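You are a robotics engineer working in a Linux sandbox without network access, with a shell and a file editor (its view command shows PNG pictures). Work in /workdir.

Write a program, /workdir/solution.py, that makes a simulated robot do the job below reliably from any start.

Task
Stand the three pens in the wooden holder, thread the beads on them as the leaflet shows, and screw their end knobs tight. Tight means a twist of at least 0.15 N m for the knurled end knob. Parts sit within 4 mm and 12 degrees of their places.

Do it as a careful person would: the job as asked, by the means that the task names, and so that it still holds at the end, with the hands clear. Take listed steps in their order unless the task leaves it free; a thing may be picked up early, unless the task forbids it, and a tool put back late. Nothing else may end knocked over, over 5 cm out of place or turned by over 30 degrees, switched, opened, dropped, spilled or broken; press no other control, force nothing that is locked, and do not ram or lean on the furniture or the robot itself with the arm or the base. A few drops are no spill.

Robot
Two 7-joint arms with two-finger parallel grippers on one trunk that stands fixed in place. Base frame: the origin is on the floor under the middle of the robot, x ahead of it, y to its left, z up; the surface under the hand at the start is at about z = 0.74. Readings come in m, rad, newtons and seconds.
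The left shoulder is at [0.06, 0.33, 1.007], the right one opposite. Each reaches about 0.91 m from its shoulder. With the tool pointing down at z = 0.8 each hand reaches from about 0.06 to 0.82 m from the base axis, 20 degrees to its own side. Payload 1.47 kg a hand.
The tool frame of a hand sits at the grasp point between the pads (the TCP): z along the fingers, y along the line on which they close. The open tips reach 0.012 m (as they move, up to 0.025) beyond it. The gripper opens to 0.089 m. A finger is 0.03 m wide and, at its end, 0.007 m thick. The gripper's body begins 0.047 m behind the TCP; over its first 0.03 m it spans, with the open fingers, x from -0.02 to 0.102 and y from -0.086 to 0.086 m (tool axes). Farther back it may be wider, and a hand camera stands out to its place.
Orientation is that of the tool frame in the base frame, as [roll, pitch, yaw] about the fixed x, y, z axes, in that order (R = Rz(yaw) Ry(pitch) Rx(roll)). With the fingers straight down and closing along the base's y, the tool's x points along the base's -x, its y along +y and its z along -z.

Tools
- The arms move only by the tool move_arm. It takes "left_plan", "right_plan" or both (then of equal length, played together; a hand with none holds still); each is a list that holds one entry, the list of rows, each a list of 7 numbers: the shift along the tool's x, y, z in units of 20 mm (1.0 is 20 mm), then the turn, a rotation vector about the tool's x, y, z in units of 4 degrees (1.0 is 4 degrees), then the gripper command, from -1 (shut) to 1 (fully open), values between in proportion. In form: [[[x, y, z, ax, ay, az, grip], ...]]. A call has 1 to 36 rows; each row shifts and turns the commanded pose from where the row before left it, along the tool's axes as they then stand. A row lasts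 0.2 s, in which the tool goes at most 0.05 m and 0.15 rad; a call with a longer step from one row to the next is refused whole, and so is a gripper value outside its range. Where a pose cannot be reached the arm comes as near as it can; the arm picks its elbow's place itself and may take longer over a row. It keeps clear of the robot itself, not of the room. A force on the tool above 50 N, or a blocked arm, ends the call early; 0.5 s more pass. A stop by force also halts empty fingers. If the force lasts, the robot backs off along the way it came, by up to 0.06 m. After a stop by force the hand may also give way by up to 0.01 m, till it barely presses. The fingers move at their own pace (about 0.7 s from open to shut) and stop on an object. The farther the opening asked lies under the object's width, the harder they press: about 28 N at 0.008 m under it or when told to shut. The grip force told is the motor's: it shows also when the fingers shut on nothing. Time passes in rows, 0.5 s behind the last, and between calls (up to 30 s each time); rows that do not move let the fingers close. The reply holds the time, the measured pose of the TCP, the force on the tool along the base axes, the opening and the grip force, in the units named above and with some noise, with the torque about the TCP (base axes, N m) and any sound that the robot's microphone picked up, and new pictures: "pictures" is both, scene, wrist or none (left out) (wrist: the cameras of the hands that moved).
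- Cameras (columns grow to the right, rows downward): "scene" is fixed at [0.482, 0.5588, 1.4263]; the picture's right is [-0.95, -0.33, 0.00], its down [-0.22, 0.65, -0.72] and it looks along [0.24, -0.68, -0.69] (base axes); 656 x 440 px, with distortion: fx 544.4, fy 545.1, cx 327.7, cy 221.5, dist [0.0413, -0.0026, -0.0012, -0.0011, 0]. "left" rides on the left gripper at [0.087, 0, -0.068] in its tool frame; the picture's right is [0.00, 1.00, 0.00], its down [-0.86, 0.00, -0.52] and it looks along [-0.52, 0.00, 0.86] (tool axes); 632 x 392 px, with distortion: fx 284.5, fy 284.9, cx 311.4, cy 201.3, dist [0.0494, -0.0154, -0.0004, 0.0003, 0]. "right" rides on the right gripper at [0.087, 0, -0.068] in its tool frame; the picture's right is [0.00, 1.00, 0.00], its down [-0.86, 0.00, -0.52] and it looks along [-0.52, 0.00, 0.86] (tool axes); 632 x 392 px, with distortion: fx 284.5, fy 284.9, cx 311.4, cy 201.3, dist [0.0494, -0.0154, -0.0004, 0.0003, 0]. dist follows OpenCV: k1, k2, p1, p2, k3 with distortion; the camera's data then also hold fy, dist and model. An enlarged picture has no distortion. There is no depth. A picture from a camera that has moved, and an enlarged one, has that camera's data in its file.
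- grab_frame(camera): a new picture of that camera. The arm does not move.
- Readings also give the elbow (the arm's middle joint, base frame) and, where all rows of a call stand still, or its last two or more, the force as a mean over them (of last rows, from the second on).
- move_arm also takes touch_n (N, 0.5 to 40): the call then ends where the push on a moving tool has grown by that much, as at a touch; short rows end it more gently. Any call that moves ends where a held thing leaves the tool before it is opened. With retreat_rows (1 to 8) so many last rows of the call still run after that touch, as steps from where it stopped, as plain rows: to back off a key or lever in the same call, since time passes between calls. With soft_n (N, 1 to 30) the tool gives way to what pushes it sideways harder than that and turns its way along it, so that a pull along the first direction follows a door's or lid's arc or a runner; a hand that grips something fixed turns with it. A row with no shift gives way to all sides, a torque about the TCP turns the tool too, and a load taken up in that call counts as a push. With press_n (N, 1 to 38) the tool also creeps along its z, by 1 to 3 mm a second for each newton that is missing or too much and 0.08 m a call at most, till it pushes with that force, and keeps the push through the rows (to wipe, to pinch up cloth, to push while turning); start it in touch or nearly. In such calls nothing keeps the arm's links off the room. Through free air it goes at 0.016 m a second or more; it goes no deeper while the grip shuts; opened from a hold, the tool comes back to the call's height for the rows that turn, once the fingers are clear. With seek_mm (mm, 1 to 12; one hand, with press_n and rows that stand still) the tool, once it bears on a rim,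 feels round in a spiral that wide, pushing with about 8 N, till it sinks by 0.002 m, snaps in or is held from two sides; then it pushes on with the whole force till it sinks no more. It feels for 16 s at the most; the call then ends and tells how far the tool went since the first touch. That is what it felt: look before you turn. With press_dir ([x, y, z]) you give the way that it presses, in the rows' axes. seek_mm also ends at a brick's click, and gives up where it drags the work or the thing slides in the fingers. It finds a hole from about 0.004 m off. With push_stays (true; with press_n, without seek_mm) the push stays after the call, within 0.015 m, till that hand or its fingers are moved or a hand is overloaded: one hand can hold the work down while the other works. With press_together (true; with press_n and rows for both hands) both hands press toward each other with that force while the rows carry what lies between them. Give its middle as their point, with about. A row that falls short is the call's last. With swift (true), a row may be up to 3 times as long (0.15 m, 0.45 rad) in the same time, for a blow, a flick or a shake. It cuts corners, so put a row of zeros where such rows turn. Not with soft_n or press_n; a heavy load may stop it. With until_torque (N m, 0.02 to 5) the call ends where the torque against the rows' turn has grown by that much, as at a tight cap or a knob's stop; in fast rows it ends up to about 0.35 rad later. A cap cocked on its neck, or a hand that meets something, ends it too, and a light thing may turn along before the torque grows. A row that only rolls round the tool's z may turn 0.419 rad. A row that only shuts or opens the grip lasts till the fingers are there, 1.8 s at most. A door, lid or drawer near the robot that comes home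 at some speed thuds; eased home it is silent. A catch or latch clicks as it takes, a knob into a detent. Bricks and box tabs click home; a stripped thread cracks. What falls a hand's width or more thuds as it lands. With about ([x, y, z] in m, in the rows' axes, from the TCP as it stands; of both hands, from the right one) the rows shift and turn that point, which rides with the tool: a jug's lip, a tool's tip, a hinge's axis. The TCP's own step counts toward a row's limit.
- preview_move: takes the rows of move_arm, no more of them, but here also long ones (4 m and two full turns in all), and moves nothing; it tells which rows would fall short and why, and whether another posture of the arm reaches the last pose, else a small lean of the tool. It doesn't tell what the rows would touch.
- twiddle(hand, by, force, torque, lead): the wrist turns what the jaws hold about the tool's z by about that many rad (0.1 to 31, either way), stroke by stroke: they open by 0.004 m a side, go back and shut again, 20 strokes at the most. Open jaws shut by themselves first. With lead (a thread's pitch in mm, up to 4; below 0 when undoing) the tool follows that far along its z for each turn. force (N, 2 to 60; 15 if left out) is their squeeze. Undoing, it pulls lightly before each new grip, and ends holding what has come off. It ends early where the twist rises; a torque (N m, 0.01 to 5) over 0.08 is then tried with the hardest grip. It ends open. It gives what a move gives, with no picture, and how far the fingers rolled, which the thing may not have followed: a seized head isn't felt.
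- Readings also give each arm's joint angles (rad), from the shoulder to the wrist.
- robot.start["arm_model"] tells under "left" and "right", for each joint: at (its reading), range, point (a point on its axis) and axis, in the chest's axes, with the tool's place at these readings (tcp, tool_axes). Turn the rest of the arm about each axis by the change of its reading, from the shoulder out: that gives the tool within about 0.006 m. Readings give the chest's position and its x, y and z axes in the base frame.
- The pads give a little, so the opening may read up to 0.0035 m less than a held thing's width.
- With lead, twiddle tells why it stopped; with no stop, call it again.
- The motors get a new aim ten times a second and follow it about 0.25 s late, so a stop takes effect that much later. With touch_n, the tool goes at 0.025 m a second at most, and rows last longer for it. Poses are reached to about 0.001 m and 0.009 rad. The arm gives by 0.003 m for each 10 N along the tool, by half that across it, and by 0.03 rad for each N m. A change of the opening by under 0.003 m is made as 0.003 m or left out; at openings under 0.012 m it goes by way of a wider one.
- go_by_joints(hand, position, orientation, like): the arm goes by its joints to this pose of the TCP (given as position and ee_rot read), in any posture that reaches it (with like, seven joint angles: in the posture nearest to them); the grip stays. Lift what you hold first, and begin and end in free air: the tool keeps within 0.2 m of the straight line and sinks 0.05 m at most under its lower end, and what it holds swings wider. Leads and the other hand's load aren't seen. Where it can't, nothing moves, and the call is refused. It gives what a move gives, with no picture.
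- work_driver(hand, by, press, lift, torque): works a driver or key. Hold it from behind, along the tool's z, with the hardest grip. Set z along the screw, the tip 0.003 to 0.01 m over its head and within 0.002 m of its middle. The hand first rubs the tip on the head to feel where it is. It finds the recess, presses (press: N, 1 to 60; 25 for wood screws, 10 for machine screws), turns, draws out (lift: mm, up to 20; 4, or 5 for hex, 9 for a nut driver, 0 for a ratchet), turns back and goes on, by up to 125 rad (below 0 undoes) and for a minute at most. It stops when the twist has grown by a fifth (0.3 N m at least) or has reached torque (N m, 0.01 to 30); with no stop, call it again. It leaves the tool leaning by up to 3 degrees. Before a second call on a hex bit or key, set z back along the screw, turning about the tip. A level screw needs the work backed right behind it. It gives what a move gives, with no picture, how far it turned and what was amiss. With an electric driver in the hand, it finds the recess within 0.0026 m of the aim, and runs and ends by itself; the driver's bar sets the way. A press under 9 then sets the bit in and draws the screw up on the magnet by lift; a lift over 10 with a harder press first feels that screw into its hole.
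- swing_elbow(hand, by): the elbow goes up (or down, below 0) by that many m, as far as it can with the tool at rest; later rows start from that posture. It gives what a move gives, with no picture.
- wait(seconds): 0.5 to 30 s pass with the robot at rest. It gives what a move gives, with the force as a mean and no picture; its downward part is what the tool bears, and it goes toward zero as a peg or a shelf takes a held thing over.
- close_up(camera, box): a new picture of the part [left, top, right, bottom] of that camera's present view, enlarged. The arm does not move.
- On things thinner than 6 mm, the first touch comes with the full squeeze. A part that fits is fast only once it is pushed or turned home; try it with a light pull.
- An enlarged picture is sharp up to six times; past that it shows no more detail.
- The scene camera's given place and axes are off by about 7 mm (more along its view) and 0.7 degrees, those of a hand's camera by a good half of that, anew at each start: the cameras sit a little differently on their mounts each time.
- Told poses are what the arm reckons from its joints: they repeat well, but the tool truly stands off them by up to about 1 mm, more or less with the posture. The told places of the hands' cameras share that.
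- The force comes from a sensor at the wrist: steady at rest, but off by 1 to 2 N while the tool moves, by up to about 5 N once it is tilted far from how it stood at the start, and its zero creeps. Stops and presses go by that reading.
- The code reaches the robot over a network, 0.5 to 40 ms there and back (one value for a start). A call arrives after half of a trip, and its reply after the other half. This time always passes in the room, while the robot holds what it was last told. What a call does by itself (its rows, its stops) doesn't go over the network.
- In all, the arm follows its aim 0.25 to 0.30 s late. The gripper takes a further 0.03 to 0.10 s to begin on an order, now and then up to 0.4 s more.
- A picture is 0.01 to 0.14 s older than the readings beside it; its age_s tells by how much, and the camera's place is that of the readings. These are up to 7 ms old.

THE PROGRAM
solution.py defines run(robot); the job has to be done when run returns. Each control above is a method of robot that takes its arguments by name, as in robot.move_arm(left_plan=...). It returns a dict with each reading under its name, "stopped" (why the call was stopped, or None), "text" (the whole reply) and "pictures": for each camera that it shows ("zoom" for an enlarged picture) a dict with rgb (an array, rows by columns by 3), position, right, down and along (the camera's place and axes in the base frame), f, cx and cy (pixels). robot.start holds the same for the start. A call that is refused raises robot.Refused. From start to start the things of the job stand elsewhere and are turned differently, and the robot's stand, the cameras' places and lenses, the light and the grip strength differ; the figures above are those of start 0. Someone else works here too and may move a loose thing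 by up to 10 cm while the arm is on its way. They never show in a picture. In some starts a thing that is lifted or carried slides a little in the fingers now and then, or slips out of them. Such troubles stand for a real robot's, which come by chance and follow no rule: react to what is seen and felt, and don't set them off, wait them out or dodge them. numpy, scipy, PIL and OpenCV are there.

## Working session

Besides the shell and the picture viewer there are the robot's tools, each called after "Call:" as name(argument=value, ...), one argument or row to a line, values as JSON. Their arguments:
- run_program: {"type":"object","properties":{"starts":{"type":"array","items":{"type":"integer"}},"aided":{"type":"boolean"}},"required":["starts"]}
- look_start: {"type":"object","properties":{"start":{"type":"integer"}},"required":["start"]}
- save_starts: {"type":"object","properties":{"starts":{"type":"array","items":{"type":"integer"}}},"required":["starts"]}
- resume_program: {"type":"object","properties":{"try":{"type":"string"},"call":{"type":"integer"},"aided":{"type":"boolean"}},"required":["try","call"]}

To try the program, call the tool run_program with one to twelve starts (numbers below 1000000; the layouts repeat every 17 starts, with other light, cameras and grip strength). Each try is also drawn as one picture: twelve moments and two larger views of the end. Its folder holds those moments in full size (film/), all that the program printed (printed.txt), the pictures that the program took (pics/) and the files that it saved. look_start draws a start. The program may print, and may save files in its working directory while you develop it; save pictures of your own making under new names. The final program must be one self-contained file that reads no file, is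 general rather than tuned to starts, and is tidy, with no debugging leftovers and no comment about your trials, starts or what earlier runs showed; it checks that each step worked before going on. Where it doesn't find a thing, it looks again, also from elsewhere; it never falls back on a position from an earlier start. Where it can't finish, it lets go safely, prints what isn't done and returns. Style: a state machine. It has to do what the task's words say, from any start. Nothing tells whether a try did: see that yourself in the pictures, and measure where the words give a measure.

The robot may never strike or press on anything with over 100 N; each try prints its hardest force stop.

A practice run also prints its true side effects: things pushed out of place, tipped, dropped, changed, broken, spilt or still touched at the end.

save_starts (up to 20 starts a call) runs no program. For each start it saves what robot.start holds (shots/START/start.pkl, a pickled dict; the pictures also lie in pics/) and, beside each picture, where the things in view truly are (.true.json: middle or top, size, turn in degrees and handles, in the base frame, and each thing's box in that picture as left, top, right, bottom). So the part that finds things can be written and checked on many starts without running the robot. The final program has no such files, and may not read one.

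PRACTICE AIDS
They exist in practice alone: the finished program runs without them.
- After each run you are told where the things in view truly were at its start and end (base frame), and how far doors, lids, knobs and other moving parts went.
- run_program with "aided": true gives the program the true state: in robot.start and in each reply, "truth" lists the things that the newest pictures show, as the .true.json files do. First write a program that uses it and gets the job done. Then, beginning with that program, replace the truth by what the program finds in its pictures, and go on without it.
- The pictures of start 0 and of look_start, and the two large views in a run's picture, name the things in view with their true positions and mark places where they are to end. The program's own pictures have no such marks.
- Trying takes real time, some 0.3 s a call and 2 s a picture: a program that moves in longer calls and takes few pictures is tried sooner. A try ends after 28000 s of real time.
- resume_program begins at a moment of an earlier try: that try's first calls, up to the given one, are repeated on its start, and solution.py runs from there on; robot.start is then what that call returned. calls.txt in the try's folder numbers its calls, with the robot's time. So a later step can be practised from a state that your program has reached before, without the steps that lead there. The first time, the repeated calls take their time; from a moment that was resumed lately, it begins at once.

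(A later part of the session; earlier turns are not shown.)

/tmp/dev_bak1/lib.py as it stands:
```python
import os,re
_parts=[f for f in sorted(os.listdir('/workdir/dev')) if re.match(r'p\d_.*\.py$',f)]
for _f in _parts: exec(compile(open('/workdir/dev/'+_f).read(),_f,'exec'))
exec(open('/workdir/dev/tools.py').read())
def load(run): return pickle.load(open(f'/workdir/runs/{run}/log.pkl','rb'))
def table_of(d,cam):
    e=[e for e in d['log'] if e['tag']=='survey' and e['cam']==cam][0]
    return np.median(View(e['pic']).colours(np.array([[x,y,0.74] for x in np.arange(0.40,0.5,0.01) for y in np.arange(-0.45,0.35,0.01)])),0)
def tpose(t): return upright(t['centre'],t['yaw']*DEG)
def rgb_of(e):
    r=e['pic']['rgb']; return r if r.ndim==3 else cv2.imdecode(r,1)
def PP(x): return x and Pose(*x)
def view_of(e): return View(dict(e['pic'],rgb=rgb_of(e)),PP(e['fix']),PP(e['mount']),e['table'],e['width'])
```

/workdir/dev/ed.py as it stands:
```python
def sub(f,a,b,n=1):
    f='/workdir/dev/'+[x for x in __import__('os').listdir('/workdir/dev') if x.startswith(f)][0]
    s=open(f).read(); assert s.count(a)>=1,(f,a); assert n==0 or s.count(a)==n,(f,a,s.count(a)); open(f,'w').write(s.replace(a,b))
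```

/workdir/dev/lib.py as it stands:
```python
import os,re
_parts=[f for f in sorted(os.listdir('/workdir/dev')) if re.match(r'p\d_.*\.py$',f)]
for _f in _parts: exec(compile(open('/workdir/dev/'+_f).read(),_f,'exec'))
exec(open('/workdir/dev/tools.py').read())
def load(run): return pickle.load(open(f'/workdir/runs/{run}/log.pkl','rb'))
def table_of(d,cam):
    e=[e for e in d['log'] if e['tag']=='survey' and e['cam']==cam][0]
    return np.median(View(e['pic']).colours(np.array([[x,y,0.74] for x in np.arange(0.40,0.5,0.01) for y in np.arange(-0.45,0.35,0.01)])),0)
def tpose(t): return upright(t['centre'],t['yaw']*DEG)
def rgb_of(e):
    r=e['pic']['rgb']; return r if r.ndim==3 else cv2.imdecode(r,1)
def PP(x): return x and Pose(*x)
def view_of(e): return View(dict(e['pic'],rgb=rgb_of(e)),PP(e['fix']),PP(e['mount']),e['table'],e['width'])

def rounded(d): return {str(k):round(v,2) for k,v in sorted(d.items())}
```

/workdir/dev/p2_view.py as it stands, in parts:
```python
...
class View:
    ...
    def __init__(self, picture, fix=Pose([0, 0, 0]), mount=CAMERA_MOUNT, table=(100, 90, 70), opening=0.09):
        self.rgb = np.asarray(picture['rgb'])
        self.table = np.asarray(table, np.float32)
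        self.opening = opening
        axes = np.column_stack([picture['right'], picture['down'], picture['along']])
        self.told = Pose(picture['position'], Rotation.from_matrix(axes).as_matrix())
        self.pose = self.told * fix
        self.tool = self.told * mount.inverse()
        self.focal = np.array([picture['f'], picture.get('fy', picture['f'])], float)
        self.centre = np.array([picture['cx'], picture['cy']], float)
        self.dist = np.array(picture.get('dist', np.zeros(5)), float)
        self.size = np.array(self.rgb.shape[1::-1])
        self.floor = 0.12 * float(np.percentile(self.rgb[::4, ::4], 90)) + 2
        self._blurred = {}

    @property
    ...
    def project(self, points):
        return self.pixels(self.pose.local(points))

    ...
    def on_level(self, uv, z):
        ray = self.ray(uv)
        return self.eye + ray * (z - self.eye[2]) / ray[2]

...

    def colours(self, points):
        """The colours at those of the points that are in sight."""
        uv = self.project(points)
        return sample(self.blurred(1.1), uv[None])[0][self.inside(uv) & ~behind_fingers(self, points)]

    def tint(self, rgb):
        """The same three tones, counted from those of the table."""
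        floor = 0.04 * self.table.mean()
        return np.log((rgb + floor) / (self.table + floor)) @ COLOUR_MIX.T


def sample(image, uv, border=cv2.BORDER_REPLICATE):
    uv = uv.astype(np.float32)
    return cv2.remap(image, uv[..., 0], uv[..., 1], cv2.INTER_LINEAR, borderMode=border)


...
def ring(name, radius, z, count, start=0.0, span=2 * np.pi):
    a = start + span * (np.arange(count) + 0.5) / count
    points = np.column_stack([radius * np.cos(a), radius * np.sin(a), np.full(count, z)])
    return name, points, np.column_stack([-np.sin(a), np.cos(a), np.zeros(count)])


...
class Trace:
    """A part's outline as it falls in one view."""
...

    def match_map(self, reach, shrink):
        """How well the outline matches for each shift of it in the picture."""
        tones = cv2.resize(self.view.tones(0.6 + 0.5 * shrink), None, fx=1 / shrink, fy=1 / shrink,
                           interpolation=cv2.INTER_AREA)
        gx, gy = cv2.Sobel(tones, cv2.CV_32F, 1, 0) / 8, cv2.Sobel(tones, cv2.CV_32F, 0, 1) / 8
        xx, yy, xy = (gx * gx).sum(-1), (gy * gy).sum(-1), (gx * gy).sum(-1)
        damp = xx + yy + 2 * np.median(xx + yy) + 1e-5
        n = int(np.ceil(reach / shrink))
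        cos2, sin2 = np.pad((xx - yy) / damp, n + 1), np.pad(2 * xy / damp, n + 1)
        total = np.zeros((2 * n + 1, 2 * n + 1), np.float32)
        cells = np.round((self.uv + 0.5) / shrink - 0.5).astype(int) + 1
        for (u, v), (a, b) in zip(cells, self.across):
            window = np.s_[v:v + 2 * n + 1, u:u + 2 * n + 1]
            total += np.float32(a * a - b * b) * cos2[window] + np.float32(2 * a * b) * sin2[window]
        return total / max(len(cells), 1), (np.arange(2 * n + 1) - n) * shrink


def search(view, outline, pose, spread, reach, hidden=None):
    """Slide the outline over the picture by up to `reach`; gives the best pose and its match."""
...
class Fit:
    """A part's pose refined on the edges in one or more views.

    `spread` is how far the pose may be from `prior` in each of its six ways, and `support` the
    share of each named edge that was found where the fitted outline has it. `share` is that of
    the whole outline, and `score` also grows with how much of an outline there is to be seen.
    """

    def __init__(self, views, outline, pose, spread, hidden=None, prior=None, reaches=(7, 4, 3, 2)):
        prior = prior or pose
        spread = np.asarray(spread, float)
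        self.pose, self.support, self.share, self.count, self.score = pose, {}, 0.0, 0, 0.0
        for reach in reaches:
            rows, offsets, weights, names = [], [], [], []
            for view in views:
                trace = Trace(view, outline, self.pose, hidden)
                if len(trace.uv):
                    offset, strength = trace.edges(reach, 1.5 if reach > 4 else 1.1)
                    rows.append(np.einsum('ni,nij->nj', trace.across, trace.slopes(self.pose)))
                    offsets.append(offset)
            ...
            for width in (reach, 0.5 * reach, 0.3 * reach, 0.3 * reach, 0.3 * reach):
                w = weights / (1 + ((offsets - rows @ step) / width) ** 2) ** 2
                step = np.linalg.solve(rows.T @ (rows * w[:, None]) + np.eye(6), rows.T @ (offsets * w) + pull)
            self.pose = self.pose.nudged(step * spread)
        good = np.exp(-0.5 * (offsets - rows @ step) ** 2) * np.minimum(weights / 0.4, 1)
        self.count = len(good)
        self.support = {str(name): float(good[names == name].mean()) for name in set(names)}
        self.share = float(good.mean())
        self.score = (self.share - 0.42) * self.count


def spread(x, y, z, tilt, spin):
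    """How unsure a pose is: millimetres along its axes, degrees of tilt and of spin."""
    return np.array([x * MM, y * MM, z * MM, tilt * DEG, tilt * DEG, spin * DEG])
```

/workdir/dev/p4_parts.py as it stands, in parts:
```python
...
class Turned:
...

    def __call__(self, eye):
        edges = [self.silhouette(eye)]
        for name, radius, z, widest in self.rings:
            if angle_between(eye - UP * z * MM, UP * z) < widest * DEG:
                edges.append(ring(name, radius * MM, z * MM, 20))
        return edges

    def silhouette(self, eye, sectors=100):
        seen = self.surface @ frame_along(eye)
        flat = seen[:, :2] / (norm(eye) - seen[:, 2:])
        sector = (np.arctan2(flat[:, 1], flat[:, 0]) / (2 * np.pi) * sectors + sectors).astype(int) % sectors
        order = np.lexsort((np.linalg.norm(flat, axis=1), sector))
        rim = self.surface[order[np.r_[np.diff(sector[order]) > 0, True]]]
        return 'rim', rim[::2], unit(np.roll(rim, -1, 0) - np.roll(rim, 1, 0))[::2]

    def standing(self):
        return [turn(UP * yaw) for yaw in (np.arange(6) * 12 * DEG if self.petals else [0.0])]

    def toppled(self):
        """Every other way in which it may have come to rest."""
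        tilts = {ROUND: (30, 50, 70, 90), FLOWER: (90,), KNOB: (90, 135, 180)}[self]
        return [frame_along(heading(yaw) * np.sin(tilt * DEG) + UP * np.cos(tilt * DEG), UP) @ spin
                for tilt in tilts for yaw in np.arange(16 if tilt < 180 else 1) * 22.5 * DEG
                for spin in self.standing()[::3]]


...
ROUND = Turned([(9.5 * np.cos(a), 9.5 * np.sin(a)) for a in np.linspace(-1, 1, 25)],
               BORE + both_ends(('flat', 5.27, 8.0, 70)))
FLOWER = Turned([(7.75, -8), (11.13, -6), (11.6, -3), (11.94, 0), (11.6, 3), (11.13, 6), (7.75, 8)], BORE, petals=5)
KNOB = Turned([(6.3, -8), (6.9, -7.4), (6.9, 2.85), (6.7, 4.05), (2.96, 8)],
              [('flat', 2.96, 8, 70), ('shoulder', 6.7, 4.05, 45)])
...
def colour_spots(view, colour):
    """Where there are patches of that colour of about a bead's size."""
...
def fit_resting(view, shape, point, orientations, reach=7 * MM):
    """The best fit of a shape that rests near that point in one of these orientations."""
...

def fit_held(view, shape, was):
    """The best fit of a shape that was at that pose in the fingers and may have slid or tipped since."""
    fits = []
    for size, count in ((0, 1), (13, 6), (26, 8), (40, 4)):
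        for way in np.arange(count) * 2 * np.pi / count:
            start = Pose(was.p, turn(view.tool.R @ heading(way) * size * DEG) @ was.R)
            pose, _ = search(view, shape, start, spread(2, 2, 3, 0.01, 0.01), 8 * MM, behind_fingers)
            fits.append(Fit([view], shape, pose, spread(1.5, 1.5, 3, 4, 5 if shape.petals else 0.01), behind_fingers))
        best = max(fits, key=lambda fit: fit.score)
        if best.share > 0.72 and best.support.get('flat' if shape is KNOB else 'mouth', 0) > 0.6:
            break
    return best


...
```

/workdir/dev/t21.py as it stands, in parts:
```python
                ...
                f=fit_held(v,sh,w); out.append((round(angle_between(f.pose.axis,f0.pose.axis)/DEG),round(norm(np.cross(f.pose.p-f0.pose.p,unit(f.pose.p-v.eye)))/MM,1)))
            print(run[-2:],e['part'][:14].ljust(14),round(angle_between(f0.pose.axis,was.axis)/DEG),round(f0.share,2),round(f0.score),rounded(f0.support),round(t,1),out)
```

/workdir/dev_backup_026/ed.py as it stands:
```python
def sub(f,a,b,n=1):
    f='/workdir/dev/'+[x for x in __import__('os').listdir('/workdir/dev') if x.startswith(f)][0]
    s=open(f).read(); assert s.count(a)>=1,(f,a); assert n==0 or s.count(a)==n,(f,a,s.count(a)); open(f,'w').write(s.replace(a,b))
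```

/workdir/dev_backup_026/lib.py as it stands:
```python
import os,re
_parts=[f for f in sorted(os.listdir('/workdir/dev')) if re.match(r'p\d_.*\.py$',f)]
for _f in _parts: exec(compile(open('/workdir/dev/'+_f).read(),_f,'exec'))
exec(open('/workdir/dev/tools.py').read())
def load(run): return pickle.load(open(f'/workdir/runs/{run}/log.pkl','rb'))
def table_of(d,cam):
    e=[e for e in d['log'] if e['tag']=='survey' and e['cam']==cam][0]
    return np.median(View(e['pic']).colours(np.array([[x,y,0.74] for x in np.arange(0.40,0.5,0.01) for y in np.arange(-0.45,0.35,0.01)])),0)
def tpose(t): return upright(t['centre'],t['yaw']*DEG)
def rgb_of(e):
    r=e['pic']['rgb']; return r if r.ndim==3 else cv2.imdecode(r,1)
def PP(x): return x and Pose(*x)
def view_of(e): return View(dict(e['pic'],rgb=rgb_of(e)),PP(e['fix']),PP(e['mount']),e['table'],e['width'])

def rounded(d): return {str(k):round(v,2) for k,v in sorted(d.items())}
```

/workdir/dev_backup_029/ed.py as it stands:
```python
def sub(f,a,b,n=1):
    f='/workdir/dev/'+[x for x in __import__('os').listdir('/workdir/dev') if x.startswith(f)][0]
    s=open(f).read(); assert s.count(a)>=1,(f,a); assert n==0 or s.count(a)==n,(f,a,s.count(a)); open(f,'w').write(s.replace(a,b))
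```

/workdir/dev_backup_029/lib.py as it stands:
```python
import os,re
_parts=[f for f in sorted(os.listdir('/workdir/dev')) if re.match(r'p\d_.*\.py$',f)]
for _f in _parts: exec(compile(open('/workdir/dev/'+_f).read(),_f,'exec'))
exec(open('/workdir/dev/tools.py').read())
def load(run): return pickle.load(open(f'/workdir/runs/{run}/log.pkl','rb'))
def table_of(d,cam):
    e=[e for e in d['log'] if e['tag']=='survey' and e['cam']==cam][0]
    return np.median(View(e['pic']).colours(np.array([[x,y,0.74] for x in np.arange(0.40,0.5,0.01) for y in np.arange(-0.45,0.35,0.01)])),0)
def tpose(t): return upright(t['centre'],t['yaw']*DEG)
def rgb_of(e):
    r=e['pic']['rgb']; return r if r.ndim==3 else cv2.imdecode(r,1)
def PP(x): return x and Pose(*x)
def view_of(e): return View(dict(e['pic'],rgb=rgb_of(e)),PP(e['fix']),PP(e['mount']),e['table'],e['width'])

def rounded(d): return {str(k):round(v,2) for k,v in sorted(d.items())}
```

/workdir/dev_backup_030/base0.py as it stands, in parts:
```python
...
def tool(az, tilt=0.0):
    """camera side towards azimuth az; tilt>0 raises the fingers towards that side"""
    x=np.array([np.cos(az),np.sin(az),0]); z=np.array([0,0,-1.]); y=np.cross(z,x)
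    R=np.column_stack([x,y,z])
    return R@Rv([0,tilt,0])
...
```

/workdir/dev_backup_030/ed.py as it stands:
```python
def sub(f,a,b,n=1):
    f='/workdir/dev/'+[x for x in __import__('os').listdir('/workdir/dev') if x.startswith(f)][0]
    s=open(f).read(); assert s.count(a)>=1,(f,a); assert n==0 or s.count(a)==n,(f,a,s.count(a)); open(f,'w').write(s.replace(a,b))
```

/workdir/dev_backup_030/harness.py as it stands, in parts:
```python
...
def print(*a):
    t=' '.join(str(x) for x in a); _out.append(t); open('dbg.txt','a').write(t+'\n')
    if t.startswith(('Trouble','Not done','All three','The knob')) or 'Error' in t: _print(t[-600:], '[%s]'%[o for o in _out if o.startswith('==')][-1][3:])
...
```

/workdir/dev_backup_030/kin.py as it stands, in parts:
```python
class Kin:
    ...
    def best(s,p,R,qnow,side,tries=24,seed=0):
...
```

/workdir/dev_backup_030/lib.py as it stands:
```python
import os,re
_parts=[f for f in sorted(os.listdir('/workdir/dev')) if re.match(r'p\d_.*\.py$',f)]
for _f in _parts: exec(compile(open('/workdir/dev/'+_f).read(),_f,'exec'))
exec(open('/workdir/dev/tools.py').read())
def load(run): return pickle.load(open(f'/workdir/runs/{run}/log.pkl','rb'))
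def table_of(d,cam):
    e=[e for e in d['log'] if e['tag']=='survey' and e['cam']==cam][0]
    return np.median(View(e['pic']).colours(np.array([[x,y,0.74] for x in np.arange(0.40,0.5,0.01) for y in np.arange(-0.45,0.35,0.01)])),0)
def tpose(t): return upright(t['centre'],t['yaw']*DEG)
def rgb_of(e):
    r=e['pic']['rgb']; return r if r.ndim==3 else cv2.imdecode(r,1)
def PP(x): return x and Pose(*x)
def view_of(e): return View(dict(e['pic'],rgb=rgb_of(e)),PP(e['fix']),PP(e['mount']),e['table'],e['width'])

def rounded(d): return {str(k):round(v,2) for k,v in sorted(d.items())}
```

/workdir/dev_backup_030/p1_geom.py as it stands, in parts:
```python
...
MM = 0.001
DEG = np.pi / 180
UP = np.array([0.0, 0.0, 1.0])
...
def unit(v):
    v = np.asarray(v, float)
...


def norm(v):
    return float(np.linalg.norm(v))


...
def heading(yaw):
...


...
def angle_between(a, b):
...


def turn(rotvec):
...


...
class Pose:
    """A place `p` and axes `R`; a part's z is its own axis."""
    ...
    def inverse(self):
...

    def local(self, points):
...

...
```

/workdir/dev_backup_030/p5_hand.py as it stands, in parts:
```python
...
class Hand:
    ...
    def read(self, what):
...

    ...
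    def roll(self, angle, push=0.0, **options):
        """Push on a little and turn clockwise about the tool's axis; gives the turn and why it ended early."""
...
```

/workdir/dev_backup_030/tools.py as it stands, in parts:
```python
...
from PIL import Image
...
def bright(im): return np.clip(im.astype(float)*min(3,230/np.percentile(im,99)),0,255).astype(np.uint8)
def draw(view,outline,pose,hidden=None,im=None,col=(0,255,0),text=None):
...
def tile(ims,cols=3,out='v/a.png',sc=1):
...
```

```bash
cd /workdir && python - <<'E'
exec(open('dev/ed.py').read())
sub('p4',"""    def __call__(self, eye):
        edges = [self.silhouette(eye)]
        for name, radius, z, widest in self.rings:
            if angle_between(eye - UP * z * MM, UP * z) < widest * DEG:
                edges.append(ring(name, radius * MM, z * MM, 20))
        return edges
""","""    def __call__(self, eye):
        return self.silhouette(eye) + self.marks(eye)

    def marks(self, eye):
        return [ring(name, radius * MM, z * MM, 20) for name, radius, z, widest in self.rings
                if angle_between(eye - UP * z * MM, UP * z) < widest * DEG]
""")
sub('p4',"""        return 'rim', rim[::2], unit(np.roll(rim, -1, 0) - np.roll(rim, 1, 0))[::2]""","""        return [('rim', rim[::2], unit(np.roll(rim, -1, 0) - np.roll(rim, 1, 0))[::2])]""")
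sub('p4',"""def fit_held(view, shape, was):""","""def fit_tilted(view, shape, start, reach):
    \"\"\"A fit whose place is first taken from the silhouette, and its tilt from the rings inside it.\"\"\"
    pose, _ = search(view, shape.silhouette, start, spread(2, 2, 3, 0.01, 0.01), reach, behind_fingers)
    if shape.marks(pose.local(view.eye)):
        pose, _ = search(view, shape.marks, pose, spread(0.01, 0.01, 0.01, 10, 0.01), 1.5 * MM, behind_fingers)
    return Fit([view], shape, pose, spread(1.5, 1.5, 3, 4, 5 if shape.petals else 0.01), behind_fingers)


def fit_held(view, shape, was):""")
sub('p4',"""            start = Pose(was.p, turn(view.tool.R @ heading(way) * size * DEG) @ was.R)
            pose, _ = search(view, shape, start, spread(2, 2, 3, 0.01, 0.01), 8 * MM, behind_fingers)
            fits.append(Fit([view], shape, pose, spread(1.5, 1.5, 3, 4, 5 if shape.petals else 0.01), behind_fingers))
""","""            start = Pose(was.p, turn(view.tool.R @ heading(way) * size * DEG) @ was.R)
            fits.append(fit_tilted(view, shape, start, 8 * MM))
""")
sub('p4',"((0, 1), (13, 6), (26, 8), (40, 4))","((0, 1), (12, 8), (24, 12), (38, 12))")
E
python dev/t21.py 030_start17 030_start20 030_start24 > /tmp/a.txt & python dev/t21.py 030_start18 030_start22 030_start31 > /tmp/b.txt; wait; (cat /tmp/a.txt; tail -n +3 /tmp/b.txt) | sed "s/{.*}//" | awk '{l=$0; gsub(/[^0-9. ]/," ",l); n=split(l,a," "); if (NR<3 || a[n-1]>3||a[n-3]>3||a[n-5]>3||a[2]>2||a[3]<0.76) print}'
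```

```text
57 [-0.003 -0.222 -0.975] [-0.062  0.212  0.975] 13  32
58 [-0.006 -0.219 -0.976] [0.289 0.316 0.904] 25  30
17 white round be 0 0.82 30  0.1 [(0, 0.0), (0, 0.0), (31, 0.0)]
17 orange round b 0 0.83 31  0.1 [(0, 0.0), (0, 0.0), (30, 0.0)]
17 blue round bea 1 0.83 31  0.1 [(4, 0.0), (13, 0.0), (0, 0.0)]
20 white round be 0 0.86 33  0.1 [(0, 0.0), (16, 0.0), (16, 0.0)]
20 orange round b 0 0.83 31  0.1 [(0, 0.0), (0, 0.0), (46, 0.0)]
20 blue round bea 0 0.84 32  0.1 [(0, 0.0), (20, 0.0), (19, 0.0)]
18 orange round b 0 0.86 33  0.1 [(0, 0.0), (0, 0.0), (25, 0.0)]
18 green round be 1 0.84 31  0.1 [(0, 0.0), (33, 0.0), (29, 0.0)]
18 yellow round b 0 0.88 35  0.1 [(0, 0.0), (1, 0.0), (30, 0.0)]
18 pink round bea 0 0.88 35  0.1 [(0, 0.0), (24, 0.0), (27, 0.0)]
22 yellow flower  0 0.88 23  0.1 [(19, 0.2), (0, 0.0), (0, 0.0)]
31 orange round b 0 0.87 33  0.1 [(0, 0.0), (0, 0.0), (29, 0.0)]
31 yellow round b 17 0.92 37  0.8 [(0, 0.0), (0, 0.0), (0, 0.0)]
31 blue round bea 0 0.88 35  0.1 [(0, 0.0), (0, 0.0), (33, 0.0)]
```

```bash
cd /workdir && cat > dev/t22.py <<'E'
exec(open('/workdir/dev/lib.py').read())
rng=np.random.default_rng(0); ims=[]
for run in ('030_start18','030_start20'):
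  L=load(run)['log']; seen=set()
  for e in L:
    if 'measure_turned' in e['tag'] and e['part'] not in seen and 'round' in e['part']:
        seen.add(e['part']); v=view_of(e); sh=ROUND; was=v.tool*PP(e['held']); f0=fit_held(v,sh,was)
        for size in (20,28,28):
            a=rng.uniform(0,6.28)
            w=Pose(was.p+v.tool.R@(rng.normal(size=3)*[1.5,0.2,1.5]*MM),turn(v.tool.R@heading(a)*size*DEG)@was.R)
            f=fit_held(v,sh,w); err=angle_between(f.pose.axis,f0.pose.axis)/DEG
            if err>3:
                print(e['part'],size,round(err),round(f.score),round(f0.score),rounded(f.support),(v.tool.inverse()*w).axis,(v.tool.inverse()*f.pose).axis); ims.append(draw(v,sh,f.pose,behind_fingers))
tile(ims[:6],3,sc=0.65)
E
python dev/t22.py
```

```text
orange round bead 28 25 26 33 {'flat': 0.59, 'mouth': 0.69, 'rim': 0.88} [-0.081  0.462 -0.883] [-0.079  0.415 -0.906]
green round bead 20 36 33 31 {'bore': 0.69, 'flat': 0.62, 'mouth': 0.71, 'rim': 0.92} [ 0.224 -0.257 -0.94 ] [ 0.406 -0.435 -0.804]
green round bead 28 45 33 31 {'bore': 0.57, 'flat': 0.73, 'mouth': 0.7, 'rim': 0.94} [ 0.429 -0.187 -0.884] [ 0.681 -0.205 -0.703]
green round bead 28 29 28 31 {'flat': 0.71, 'mouth': 0.68, 'rim': 0.88} [-0.354  0.31  -0.882] [-0.341  0.332 -0.879]
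yellow round bead 28 25 24 35 {'flat': 0.56, 'mouth': 0.6, 'rim': 0.91} [ 0.198 -0.425 -0.883] [ 0.129 -0.407 -0.904]
yellow round bead 28 24 26 35 {'flat': 0.62, 'mouth': 0.67, 'rim': 0.89} [-0.301 -0.366 -0.881] [-0.128 -0.383 -0.915]
pink round bead 28 22 27 35 {'flat': 0.73, 'mouth': 0.61, 'rim': 0.9} [-0.448 -0.14  -0.883] [-0.376  0.058 -0.925]
pink round bead 28 20 29 35 {'flat': 0.7, 'mouth': 0.67, 'rim': 0.91} [-0.352 -0.31  -0.883] [-0.208 -0.269 -0.94 ]
white round bead 20 11 25 33 {'flat': 0.57, 'mouth': 0.7, 'rim': 0.9} [-0.128 -0.32  -0.939] [-0.089 -0.174 -0.981]
white round bead 28 33 26 33 {'flat': 0.7, 'mouth': 0.67, 'rim': 0.89} [ 0.147  0.444 -0.884] [-0.013  0.547 -0.837]
white round bead 28 23 25 33 {'flat': 0.66, 'mouth': 0.61, 'rim': 0.91} [ 0.083 -0.463 -0.882] [-0.224 -0.313 -0.923]
orange round bead 28 28 24 31 {'flat': 0.67, 'mouth': 0.61, 'rim': 0.87} [ 0.213  0.421 -0.882] [ 0.159  0.45  -0.879]
orange round bead 28 41 28 31 {'flat': 0.75, 'mouth': 0.75, 'rim': 0.9} [ 0.062  0.466 -0.882] [ 0.02   0.656 -0.754]
green round bead 28 28 24 33 {'flat': 0.65, 'mouth': 0.64, 'rim': 0.83} [-0.163 -0.444 -0.881] [-0.122 -0.463 -0.878]
blue round bead 28 34 30 32 {'flat': 0.74, 'mouth': 0.74, 'rim': 0.9} [ 0.156 -0.444 -0.882] [ 0.184 -0.524 -0.832]
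```

View /workdir/v/a.png

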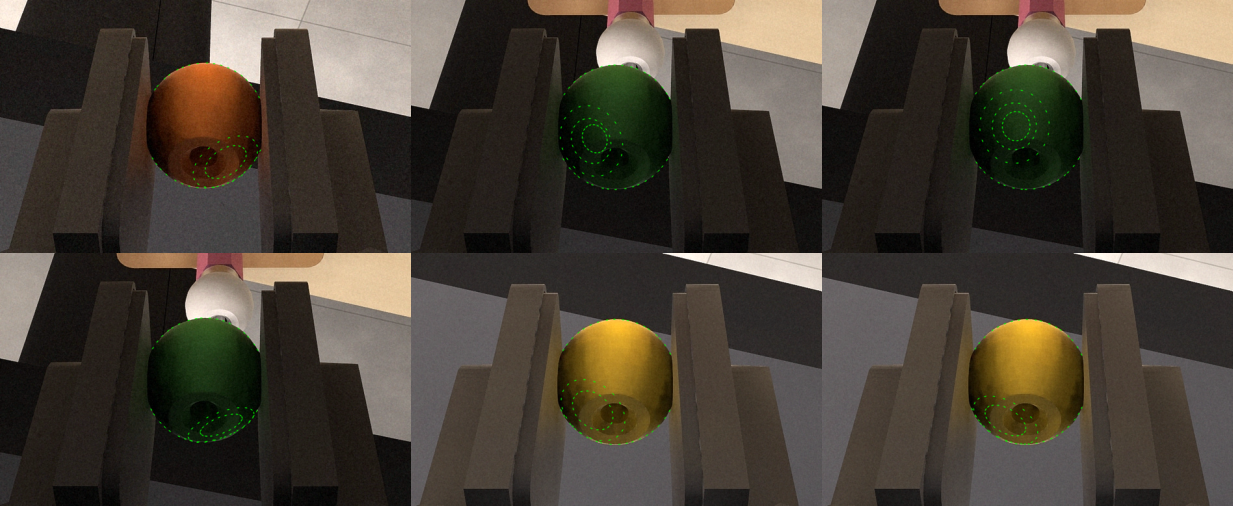

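```bash
cd /workdir && python - <<'E'
exec(open('dev/ed.py').read())
sub('p2',"""        self._blurred = {}
""","""        self._blurred, self._directions = {}, {}
""")
sub('p2',"""    def colours(self, points):""","""    def directions(self, shrink):
        \"\"\"For each pixel of a shrunk picture, the cosine and sine of twice its edge's angle; small if faint.\"\"\"
        if shrink not in self._directions:
            tones = cv2.resize(self.tones(0.6 + 0.5 * shrink), None, fx=1 / shrink, fy=1 / shrink,
                               interpolation=cv2.INTER_AREA)
            gx, gy = cv2.Sobel(tones, cv2.CV_32F, 1, 0) / 8, cv2.Sobel(tones, cv2.CV_32F, 0, 1) / 8
            xx, yy, xy = (gx * gx).sum(-1), (gy * gy).sum(-1), (gx * gy).sum(-1)
            damp = xx + yy + 2 * np.median(xx + yy) + 1e-5
            self._directions[shrink] = (xx - yy) / damp, 2 * xy / damp
        return self._directions[shrink]

    def colours(self, points):""")
sub('p2',"""        tones = cv2.resize(self.view.tones(0.6 + 0.5 * shrink), None, fx=1 / shrink, fy=1 / shrink,
                           interpolation=cv2.INTER_AREA)
        gx, gy = cv2.Sobel(tones, cv2.CV_32F, 1, 0) / 8, cv2.Sobel(tones, cv2.CV_32F, 0, 1) / 8
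        xx, yy, xy = (gx * gx).sum(-1), (gy * gy).sum(-1), (gx * gy).sum(-1)
        damp = xx + yy + 2 * np.median(xx + yy) + 1e-5
        n = int(np.ceil(reach / shrink))
        cos2, sin2 = np.pad((xx - yy) / damp, n + 1), np.pad(2 * xy / damp, n + 1)
""","""        n = int(np.ceil(reach / shrink))
        cos2, sin2 = (np.pad(part, n + 1) for part in self.view.directions(shrink))
""")
sub('p2',"""    def match_map(self, reach, shrink):""","""    def agreement(self):
        \"\"\"For each point, how well the picture's edge runs along the outline: 0 on average in mere grain.\"\"\"
        cos2, sin2 = (sample(part, self.uv[None])[0] for part in self.view.directions(1))
        a, b = self.across.T
        return (a * a - b * b) * cos2 + 2 * a * b * sin2

    def match_map(self, reach, shrink):""")
sub('p2',"""    share of each named edge that was found where the fitted outline has it. `share` is that of
    the whole outline, and `score` also grows with how much of an outline there is to be seen.
""","""    share of each named edge that was found where the fitted outline has it. `share` is that of
    the whole outline, `match` how well the picture's edges run along it, and `score` the sum of that.
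""")
sub('p2',"self.pose, self.support, self.share, self.count, self.score = pose, {}, 0.0, 0, 0.0","self.pose, self.support, self.count = pose, {}, 0\n        self.share = self.match = self.score = 0.0")
sub('p2',"""        self.score = (self.share - 0.42) * self.count
""","""        trace = Trace(views[-1], outline, self.pose, hidden)
        if len(trace.uv):
            self.match, self.score = float(trace.agreement().mean()), float(trace.agreement().sum())
""")
sub('p4',"""        best = max(fits, key=lambda fit: fit.score)
        if best.share > 0.72 and best.support.get('flat' if shape is KNOB else 'mouth', 0) > 0.6:
            break
    return best
""","""    return max(fits, key=lambda fit: fit.score)
""")
E
sed -i 's/round(f0.share,2),round(f0.score),rounded(f0.support)/round(f0.share,2),round(f0.match,2),round(f0.score),rounded(f0.support)/' dev/t21.py
python dev/t21.py 030_start17 030_start20 030_start24 > /tmp/a.txt & python dev/t21.py 030_start18 030_start22 030_start31 > /tmp/b.txt; wait; (cat /tmp/a.txt; tail -n +3 /tmp/b.txt) | sed "s/{.*}//" | awk '{l=$0; gsub(/[^0-9. ]/," ",l); n=split(l,a," "); if (NR<15 || a[n-1]>3||a[n-3]>3||a[n-5]>3||a[2]>2||a[3]<0.76) print}'
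```

```text
57 [-0.003 -0.223 -0.975] [-0.063  0.214  0.975] 13  60
58 [-0.004 -0.221 -0.975] [0.29  0.319 0.903] 26  60
17 white round be 0 0.82 0.59 45  0.9 [(0, 0.0), (0, 0.0), (0, 0.0)]
17 orange round b 0 0.82 0.75 57  0.7 [(0, 0.0), (0, 0.0), (0, 0.0)]
17 green round be 0 0.84 0.86 64  0.6 [(0, 0.0), (0, 0.0), (0, 0.0)]
17 red flower bea 0 0.91 0.78 39  0.8 [(2, 0.1), (0, 0.0), (0, 0.0)]
17 white flower b 1 0.89 0.75 38  0.6 [(0, 0.0), (0, 0.0), (2, 0.1)]
17 yellow flower  0 0.92 0.9 45  0.7 [(0, 0.0), (0, 0.0), (0, 0.0)]
17 yellow round b 0 0.83 0.66 50  0.6 [(1, 0.0), (0, 0.0), (0, 0.0)]
17 blue round bea 1 0.84 0.75 55  0.6 [(0, 0.0), (0, 0.0), (0, 0.0)]
17 pink round bea 0 0.89 0.8 59  1.1 [(0, 0.0), (0, 0.0), (0, 0.0)]
17 knob of the pi 1 0.93 0.84 38  0.6 [(0, 0.0), (0, 0.0), (0, 0.0)]
17 knob of the te 1 0.92 0.85 39  0.6 [(0, 0.0), (0, 0.0), (0, 0.0)]
17 knob of the pu 1 0.9 0.89 42  0.6 [(0, 0.0), (0, 0.0), (0, 0.0)]
22 yellow flower  0 0.88 0.82 41  0.9 [(5, 0.4), (0, 0.0), (0, 0.0)]
31 yellow round b 17 0.9 0.82 61  0.9 [(0, 0.0), (0, 0.0), (0, 0.0)]
```

```bash
cd /workdir && python - <<'E'
exec(open('dev/ed.py').read())
sub('p4',"""            fits.append(fit_tilted(view, shape, start, 8 * MM))
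    return max(fits, key=lambda fit: fit.score)
""","""            fits.append(fit_tilted(view, shape, start, 8 * MM))
    return max(fits, key=lambda fit: fit.score + 2 * (fit is fits[0]))
""")
E
cat > dev/t23.py <<'E'
exec(open('/workdir/dev/lib.py').read())
import time
def shape_of(n): return KNOB if 'knob' in n else FLOWER if 'flower' in n else ROUND
for run in sys.argv[1:]:
    d=load(run); L=d['log']
    for i,e in enumerate(L):
        if e['tag'].endswith('see_turned') and e['pic']['f']>400:
            v=view_of(e); sh=shape_of(e['part']); spot=v.on_level(v.size/2,0.753)
            tr=[t for t in e['truth'] if norm(np.array(t['centre'])-spot)<0.012]
            if tr and i%4: continue
            t=time.time(); a=fit_resting(v,sh,spot,sh.standing()); b=fit_resting(v,sh,spot,sh.toppled())
            print(run[-2:],i,e['part'][:12].ljust(12),spot,(tr[0]['name'][:12] if tr else '---').ljust(12),'stand %.2f %.2f %3.0f'%(a.share,a.match,a.score),'top %.2f %.2f %3.0f'%(b.share,b.match,b.score),round(time.time()-t,1))
E
python dev/t23.py 030_start17 030_start20 030_start24 030_start32 030_start26 > /tmp/a.txt & python dev/t23.py 030_start18 030_start22 030_start31 030_start19 030_start29 030_start27 > /tmp/b.txt; wait; cat /tmp/a.txt /tmp/b.txt | sort -k8
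```

```text
32 52 white round  [ 0.489 -0.53   0.753] ---          stand 0.27 0.08   2 top 0.35 0.11   1 0.4
18 72 green round  [ 0.637 -0.22   0.753] green round  stand 0.97 0.97 106 top 0.79 0.73  65 0.5
22 104 white flower [ 0.664 -0.21   0.753] white flower stand 0.85 0.88  79 top 0.49 0.56  28 0.3
20 120 yellow round [ 0.631 -0.34   0.753] yellow round stand 0.90 0.88  97 top 0.77 0.71  64 0.3
24 117 blue round b [ 0.58  -0.212  0.753] ---          stand 0.51 0.50  55 top 0.49 0.43  22 0.5
24 52 white round  [ 0.493 -0.533  0.753] ---          stand 0.07 0.04   3 top 0.25 0.23  11 0.4
20 60 white round  [ 0.763 -0.004  0.753] ---          stand 0.09 0.05   5 top 0.25 0.17   8 0.3
19 51 white round  [ 0.49  -0.536  0.753] ---          stand 0.10 0.09   8 top 0.24 0.17   8 0.3
20 62 white round  [ 0.763 -0.008  0.753] ---          stand 0.11 0.04   5 top 0.23 0.16   8 0.3
22 56 white round  [ 0.778 -0.046  0.753] ---          stand 0.11 0.09  10 top 0.28 0.35  18 0.4
26 55 white round  [ 0.777 -0.153  0.753] ---          stand 0.13 0.09  10 top 0.29 0.18  16 0.3
20 55 white round  [ 0.767 -0.001  0.753] ---          stand 0.16 0.05   5 top 0.32 0.23  21 0.3
20 66 white round  [ 0.544 -0.308  0.753] ---          stand 0.19 0.03   4 top 0.24 0.06   3 0.5
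22 54 white round  [ 0.794 -0.185  0.753] ---          stand 0.19 0.08   9 top 0.37 0.29  15 0.8
22 60 white round  [ 0.763 -0.016  0.753] ---          stand 0.20 0.10  11 top 0.35 0.22  11 0.3
20 57 white round  [ 0.795 -0.321  0.753] ---          stand 0.21 0.06   6 top 0.38 0.19   9 0.3
20 56 white round  [ 0.767 -0.001  0.753] ---          stand 0.21 0.09  10 top 0.35 0.20  10 0.3
20 84 green round  [ 0.513 -0.244  0.753] green round  stand 0.94 0.96 106 top 0.76 0.68  61 0.3
24 72 green round  [ 0.574 -0.168  0.753] green round  stand 0.95 0.98 108 top 0.77 0.75  67 0.4
29 68 green round  [ 0.646 -0.275  0.753] green round  stand 0.97 0.96 105 top 0.76 0.70  63 0.3
29 144 knob of the  [0.652 0.14  0.753] knurled end  stand 0.91 0.91  82 top 0.94 0.88  44 0.2
31 68 orange round [ 0.581 -0.302  0.753] orange round stand 0.93 0.95 104 top 0.77 0.72  64 0.3
17 52 white round  [ 0.75  -0.218  0.753] white flower stand 0.30 0.43  48 top 0.47 0.40  20 0.3
22 52 white round  [ 0.661 -0.212  0.753] white flower stand 0.38 0.38  42 top 0.42 0.47  52 0.4
26 92 white flower [ 0.728 -0.178  0.753] white flower stand 0.90 0.86  78 top 0.44 0.41  20 0.4
22 68 white round  [ 0.599 -0.256  0.753] white round  stand 0.81 0.80  72 top 0.71 0.55  50 0.3
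19 52 white round  [ 0.614 -0.205  0.753] white round  stand 0.85 0.83  90 top 0.84 0.81  39 0.3
26 56 white round  [ 0.666 -0.226  0.753] white round  stand 0.88 0.87  96 top 0.91 0.62  55 0.5
31 104 yellow flowe [ 0.639 -0.304  0.753] yellow flowe stand 0.95 0.96  86 top 0.54 0.63  31 0.3
24 108 yellow round [ 0.702 -0.242  0.753] yellow round stand 0.91 0.92 102 top 0.76 0.73  66 0.4
29 104 yellow round [ 0.774 -0.358  0.753] yellow round stand 0.94 0.88  97 top 0.80 0.72  65 0.4
18 108 yellow round [ 0.768 -0.298  0.753] yellow round stand 0.95 0.92 101 top 0.82 0.74  67 0.4
20 58 white round  [0.735 0.004 0.753] ---          stand 0.12 0.04   4 top 0.14 0.05   3 0.3
20 64 white round  [0.772 0.065 0.753] ---          stand 0.21 0.08   9 top 0.32 0.22  20 0.3
20 61 white round  [0.776 0.104 0.753] ---          stand 0.23 0.10  11 top 0.31 0.20  18 0.3
22 53 white round  [0.776 0.006 0.753] ---          stand 0.23 0.26  23 top 0.38 0.44  22 0.4
20 63 white round  [0.521 0.348 0.753] ---          stand 0.24 0.06   5 top 0.34 0.17   9 0.3
22 55 white round  [0.772 0.008 0.753] ---          stand 0.24 0.25  23 top 0.35 0.37  19 0.4
22 59 white round  [0.78  0.177 0.753] ---          stand 0.27 0.07   8 top 0.39 0.16   8 0.3
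22 58 white round  [0.777 0.144 0.753] ---          stand 0.29 0.13  14 top 0.43 0.23  12 0.3
22 62 white round  [0.628 0.331 0.753] ---          stand 0.31 0.13  14 top 0.42 0.31  15 0.3
22 61 white round  [0.584 0.332 0.753] ---          stand 0.31 0.15  16 top 0.46 0.36  18 0.3
22 65 white round  [0.54  0.302 0.753] ---          stand 0.44 0.18  19 top 0.64 0.39  19 0.3
19 88 red flower b [ 0.563 -0.109  0.753] red flower b stand 0.95 0.97  88 top 0.50 0.67  33 0.3
26 120 blue round b [ 0.668 -0.134  0.753] blue round b stand 0.98 0.99 109 top 0.77 0.73  66 0.3
17 80 red flower b [ 0.634 -0.162  0.753] red flower b stand 0.92 0.97  87 top 0.54 0.61  31 0.3
22 132 blue round b [ 0.607 -0.164  0.753] blue round b stand 0.96 0.99 108 top 0.74 0.76  68 0.3
31 132 pink round b [ 0.702 -0.164  0.753] pink round b stand 0.92 0.93 102 top 0.75 0.67  61 0.3
27 80 red flower b [ 0.574 -0.181  0.753] red flower b stand 0.96 0.98  88 top 0.53 0.58  29 0.3
19 124 blue round b [ 0.556 -0.202  0.753] ---          stand 0.50 0.49  54 top 0.63 0.60  30 0.3
22 131 blue round b [ 0.544 -0.252  0.753] ---          stand 0.50 0.47  52 top 0.66 0.61  30 0.3
17 116 blue round b [ 0.627 -0.253  0.753] ---          stand 0.51 0.46  51 top 0.52 0.45  22 0.4
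31 122 blue round b [ 0.582 -0.256  0.753] ---          stand 0.54 0.49  54 top 0.61 0.55  27 0.3
18 117 blue round b [ 0.644 -0.266  0.753] ---          stand 0.55 0.47  52 top 0.56 0.48  24 0.5
27 116 blue round b [ 0.574 -0.271  0.753] ---          stand 0.53 0.47  52 top 0.63 0.63  32 0.4
20 129 blue round b [ 0.512 -0.292  0.753] ---          stand 0.56 0.48  53 top 0.67 0.55  27 0.3
29 113 blue round b [ 0.651 -0.322  0.753] ---          stand 0.61 0.46  51 top 0.58 0.44  22 0.3
18 148 knob of the  [0.637 0.105 0.753] knurled end  stand 0.76 0.84  76 top 0.79 0.75  38 0.2
20 172 knob of the  [0.553 0.096 0.753] knurled end  stand 0.77 0.73  65 top 0.77 0.72  36 0.3
24 148 knob of the  [0.588 0.187 0.753] knurled end  stand 0.83 0.82  74 top 0.75 0.71  35 0.2
24 160 knob of the  [0.608 0.297 0.753] knurled end  stand 0.83 0.88  79 top 0.83 0.86  43 0.2
18 160 knob of the  [0.626 0.161 0.753] knurled end  stand 0.85 0.80  72 top 0.86 0.87  43 0.2
24 136 knob of the  [0.599 0.242 0.753] knurled end  stand 0.86 0.82  74 top 0.83 0.76  38 0.2
18 136 knob of the  [0.615 0.215 0.753] knurled end  stand 0.87 0.86  77 top 0.89 0.79  40 0.3
20 160 knob of the  [0.555 0.152 0.753] knurled end  stand 0.89 0.84  75 top 0.90 0.78  39 0.2
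29 132 knob of the  [0.654 0.196 0.753] knurled end  stand 0.89 0.89  80 top 0.93 0.87  43 0.2
20 148 knob of the  [0.556 0.208 0.753] knurled end  stand 0.90 0.87  78 top 0.90 0.79  40 0.2
29 156 knob of the  [0.649 0.083 0.753] knurled end  stand 0.92 0.87  78 top 0.87 0.83  41 0.2
```

```bash
cd /workdir && cat > dev/t24.py <<'E'
exec(open('/workdir/dev/lib.py').read())
ims=[]
for run in ('030_start20','030_start22','030_start32','030_start24'):
    d=load(run); L=d['log']
    e=[e for e in L if e['tag'].endswith('see_turned') and e['pic']['f']<400][0]; v=view_of(e); im=bright(v.rgb).copy()
    for k,s in enumerate(colour_spots(v,'white')): cv2.putText(im,str(k),tuple(v.project(s).astype(int)),0,0.5,(255,0,0),1)
    t=[t for t in d['start']['truth'] if t['name']=='white round bead'][0]; cv2.circle(im,tuple(v.project(np.array(t['centre'])).astype(int)),16,(0,255,0),1)
    print(run,t['centre'],v.tint(v.colours(np.array([t['centre']])+[[0.005,0,0.005],[-0.005,0,0.005],[0,0.005,0.005],[0.02,0,-0.008]])))
    ims.append(im)
tile(ims,2)
E
python dev/t24.py
```

```text
030_start20 [0.573, -0.293, 0.752] [[0.037 0.01  0.016]]
030_start22 [0.602, -0.255, 0.752] [[ 0.102  0.003 -0.002]]
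030_start32 [0.641, -0.213, 0.752] [[ 0.009 -0.047 -0.126]
 [ 0.119 -0.068 -0.167]
 [ 0.109 -0.071 -0.155]
 [-0.002 -0.009 -0.022]]
030_start24 [0.638, -0.205, 0.752] [[ 0.11  -0.049 -0.134]
 [ 0.206 -0.073 -0.144]
 [ 0.21  -0.062 -0.144]
 [ 0.07  -0.001 -0.004]]
```

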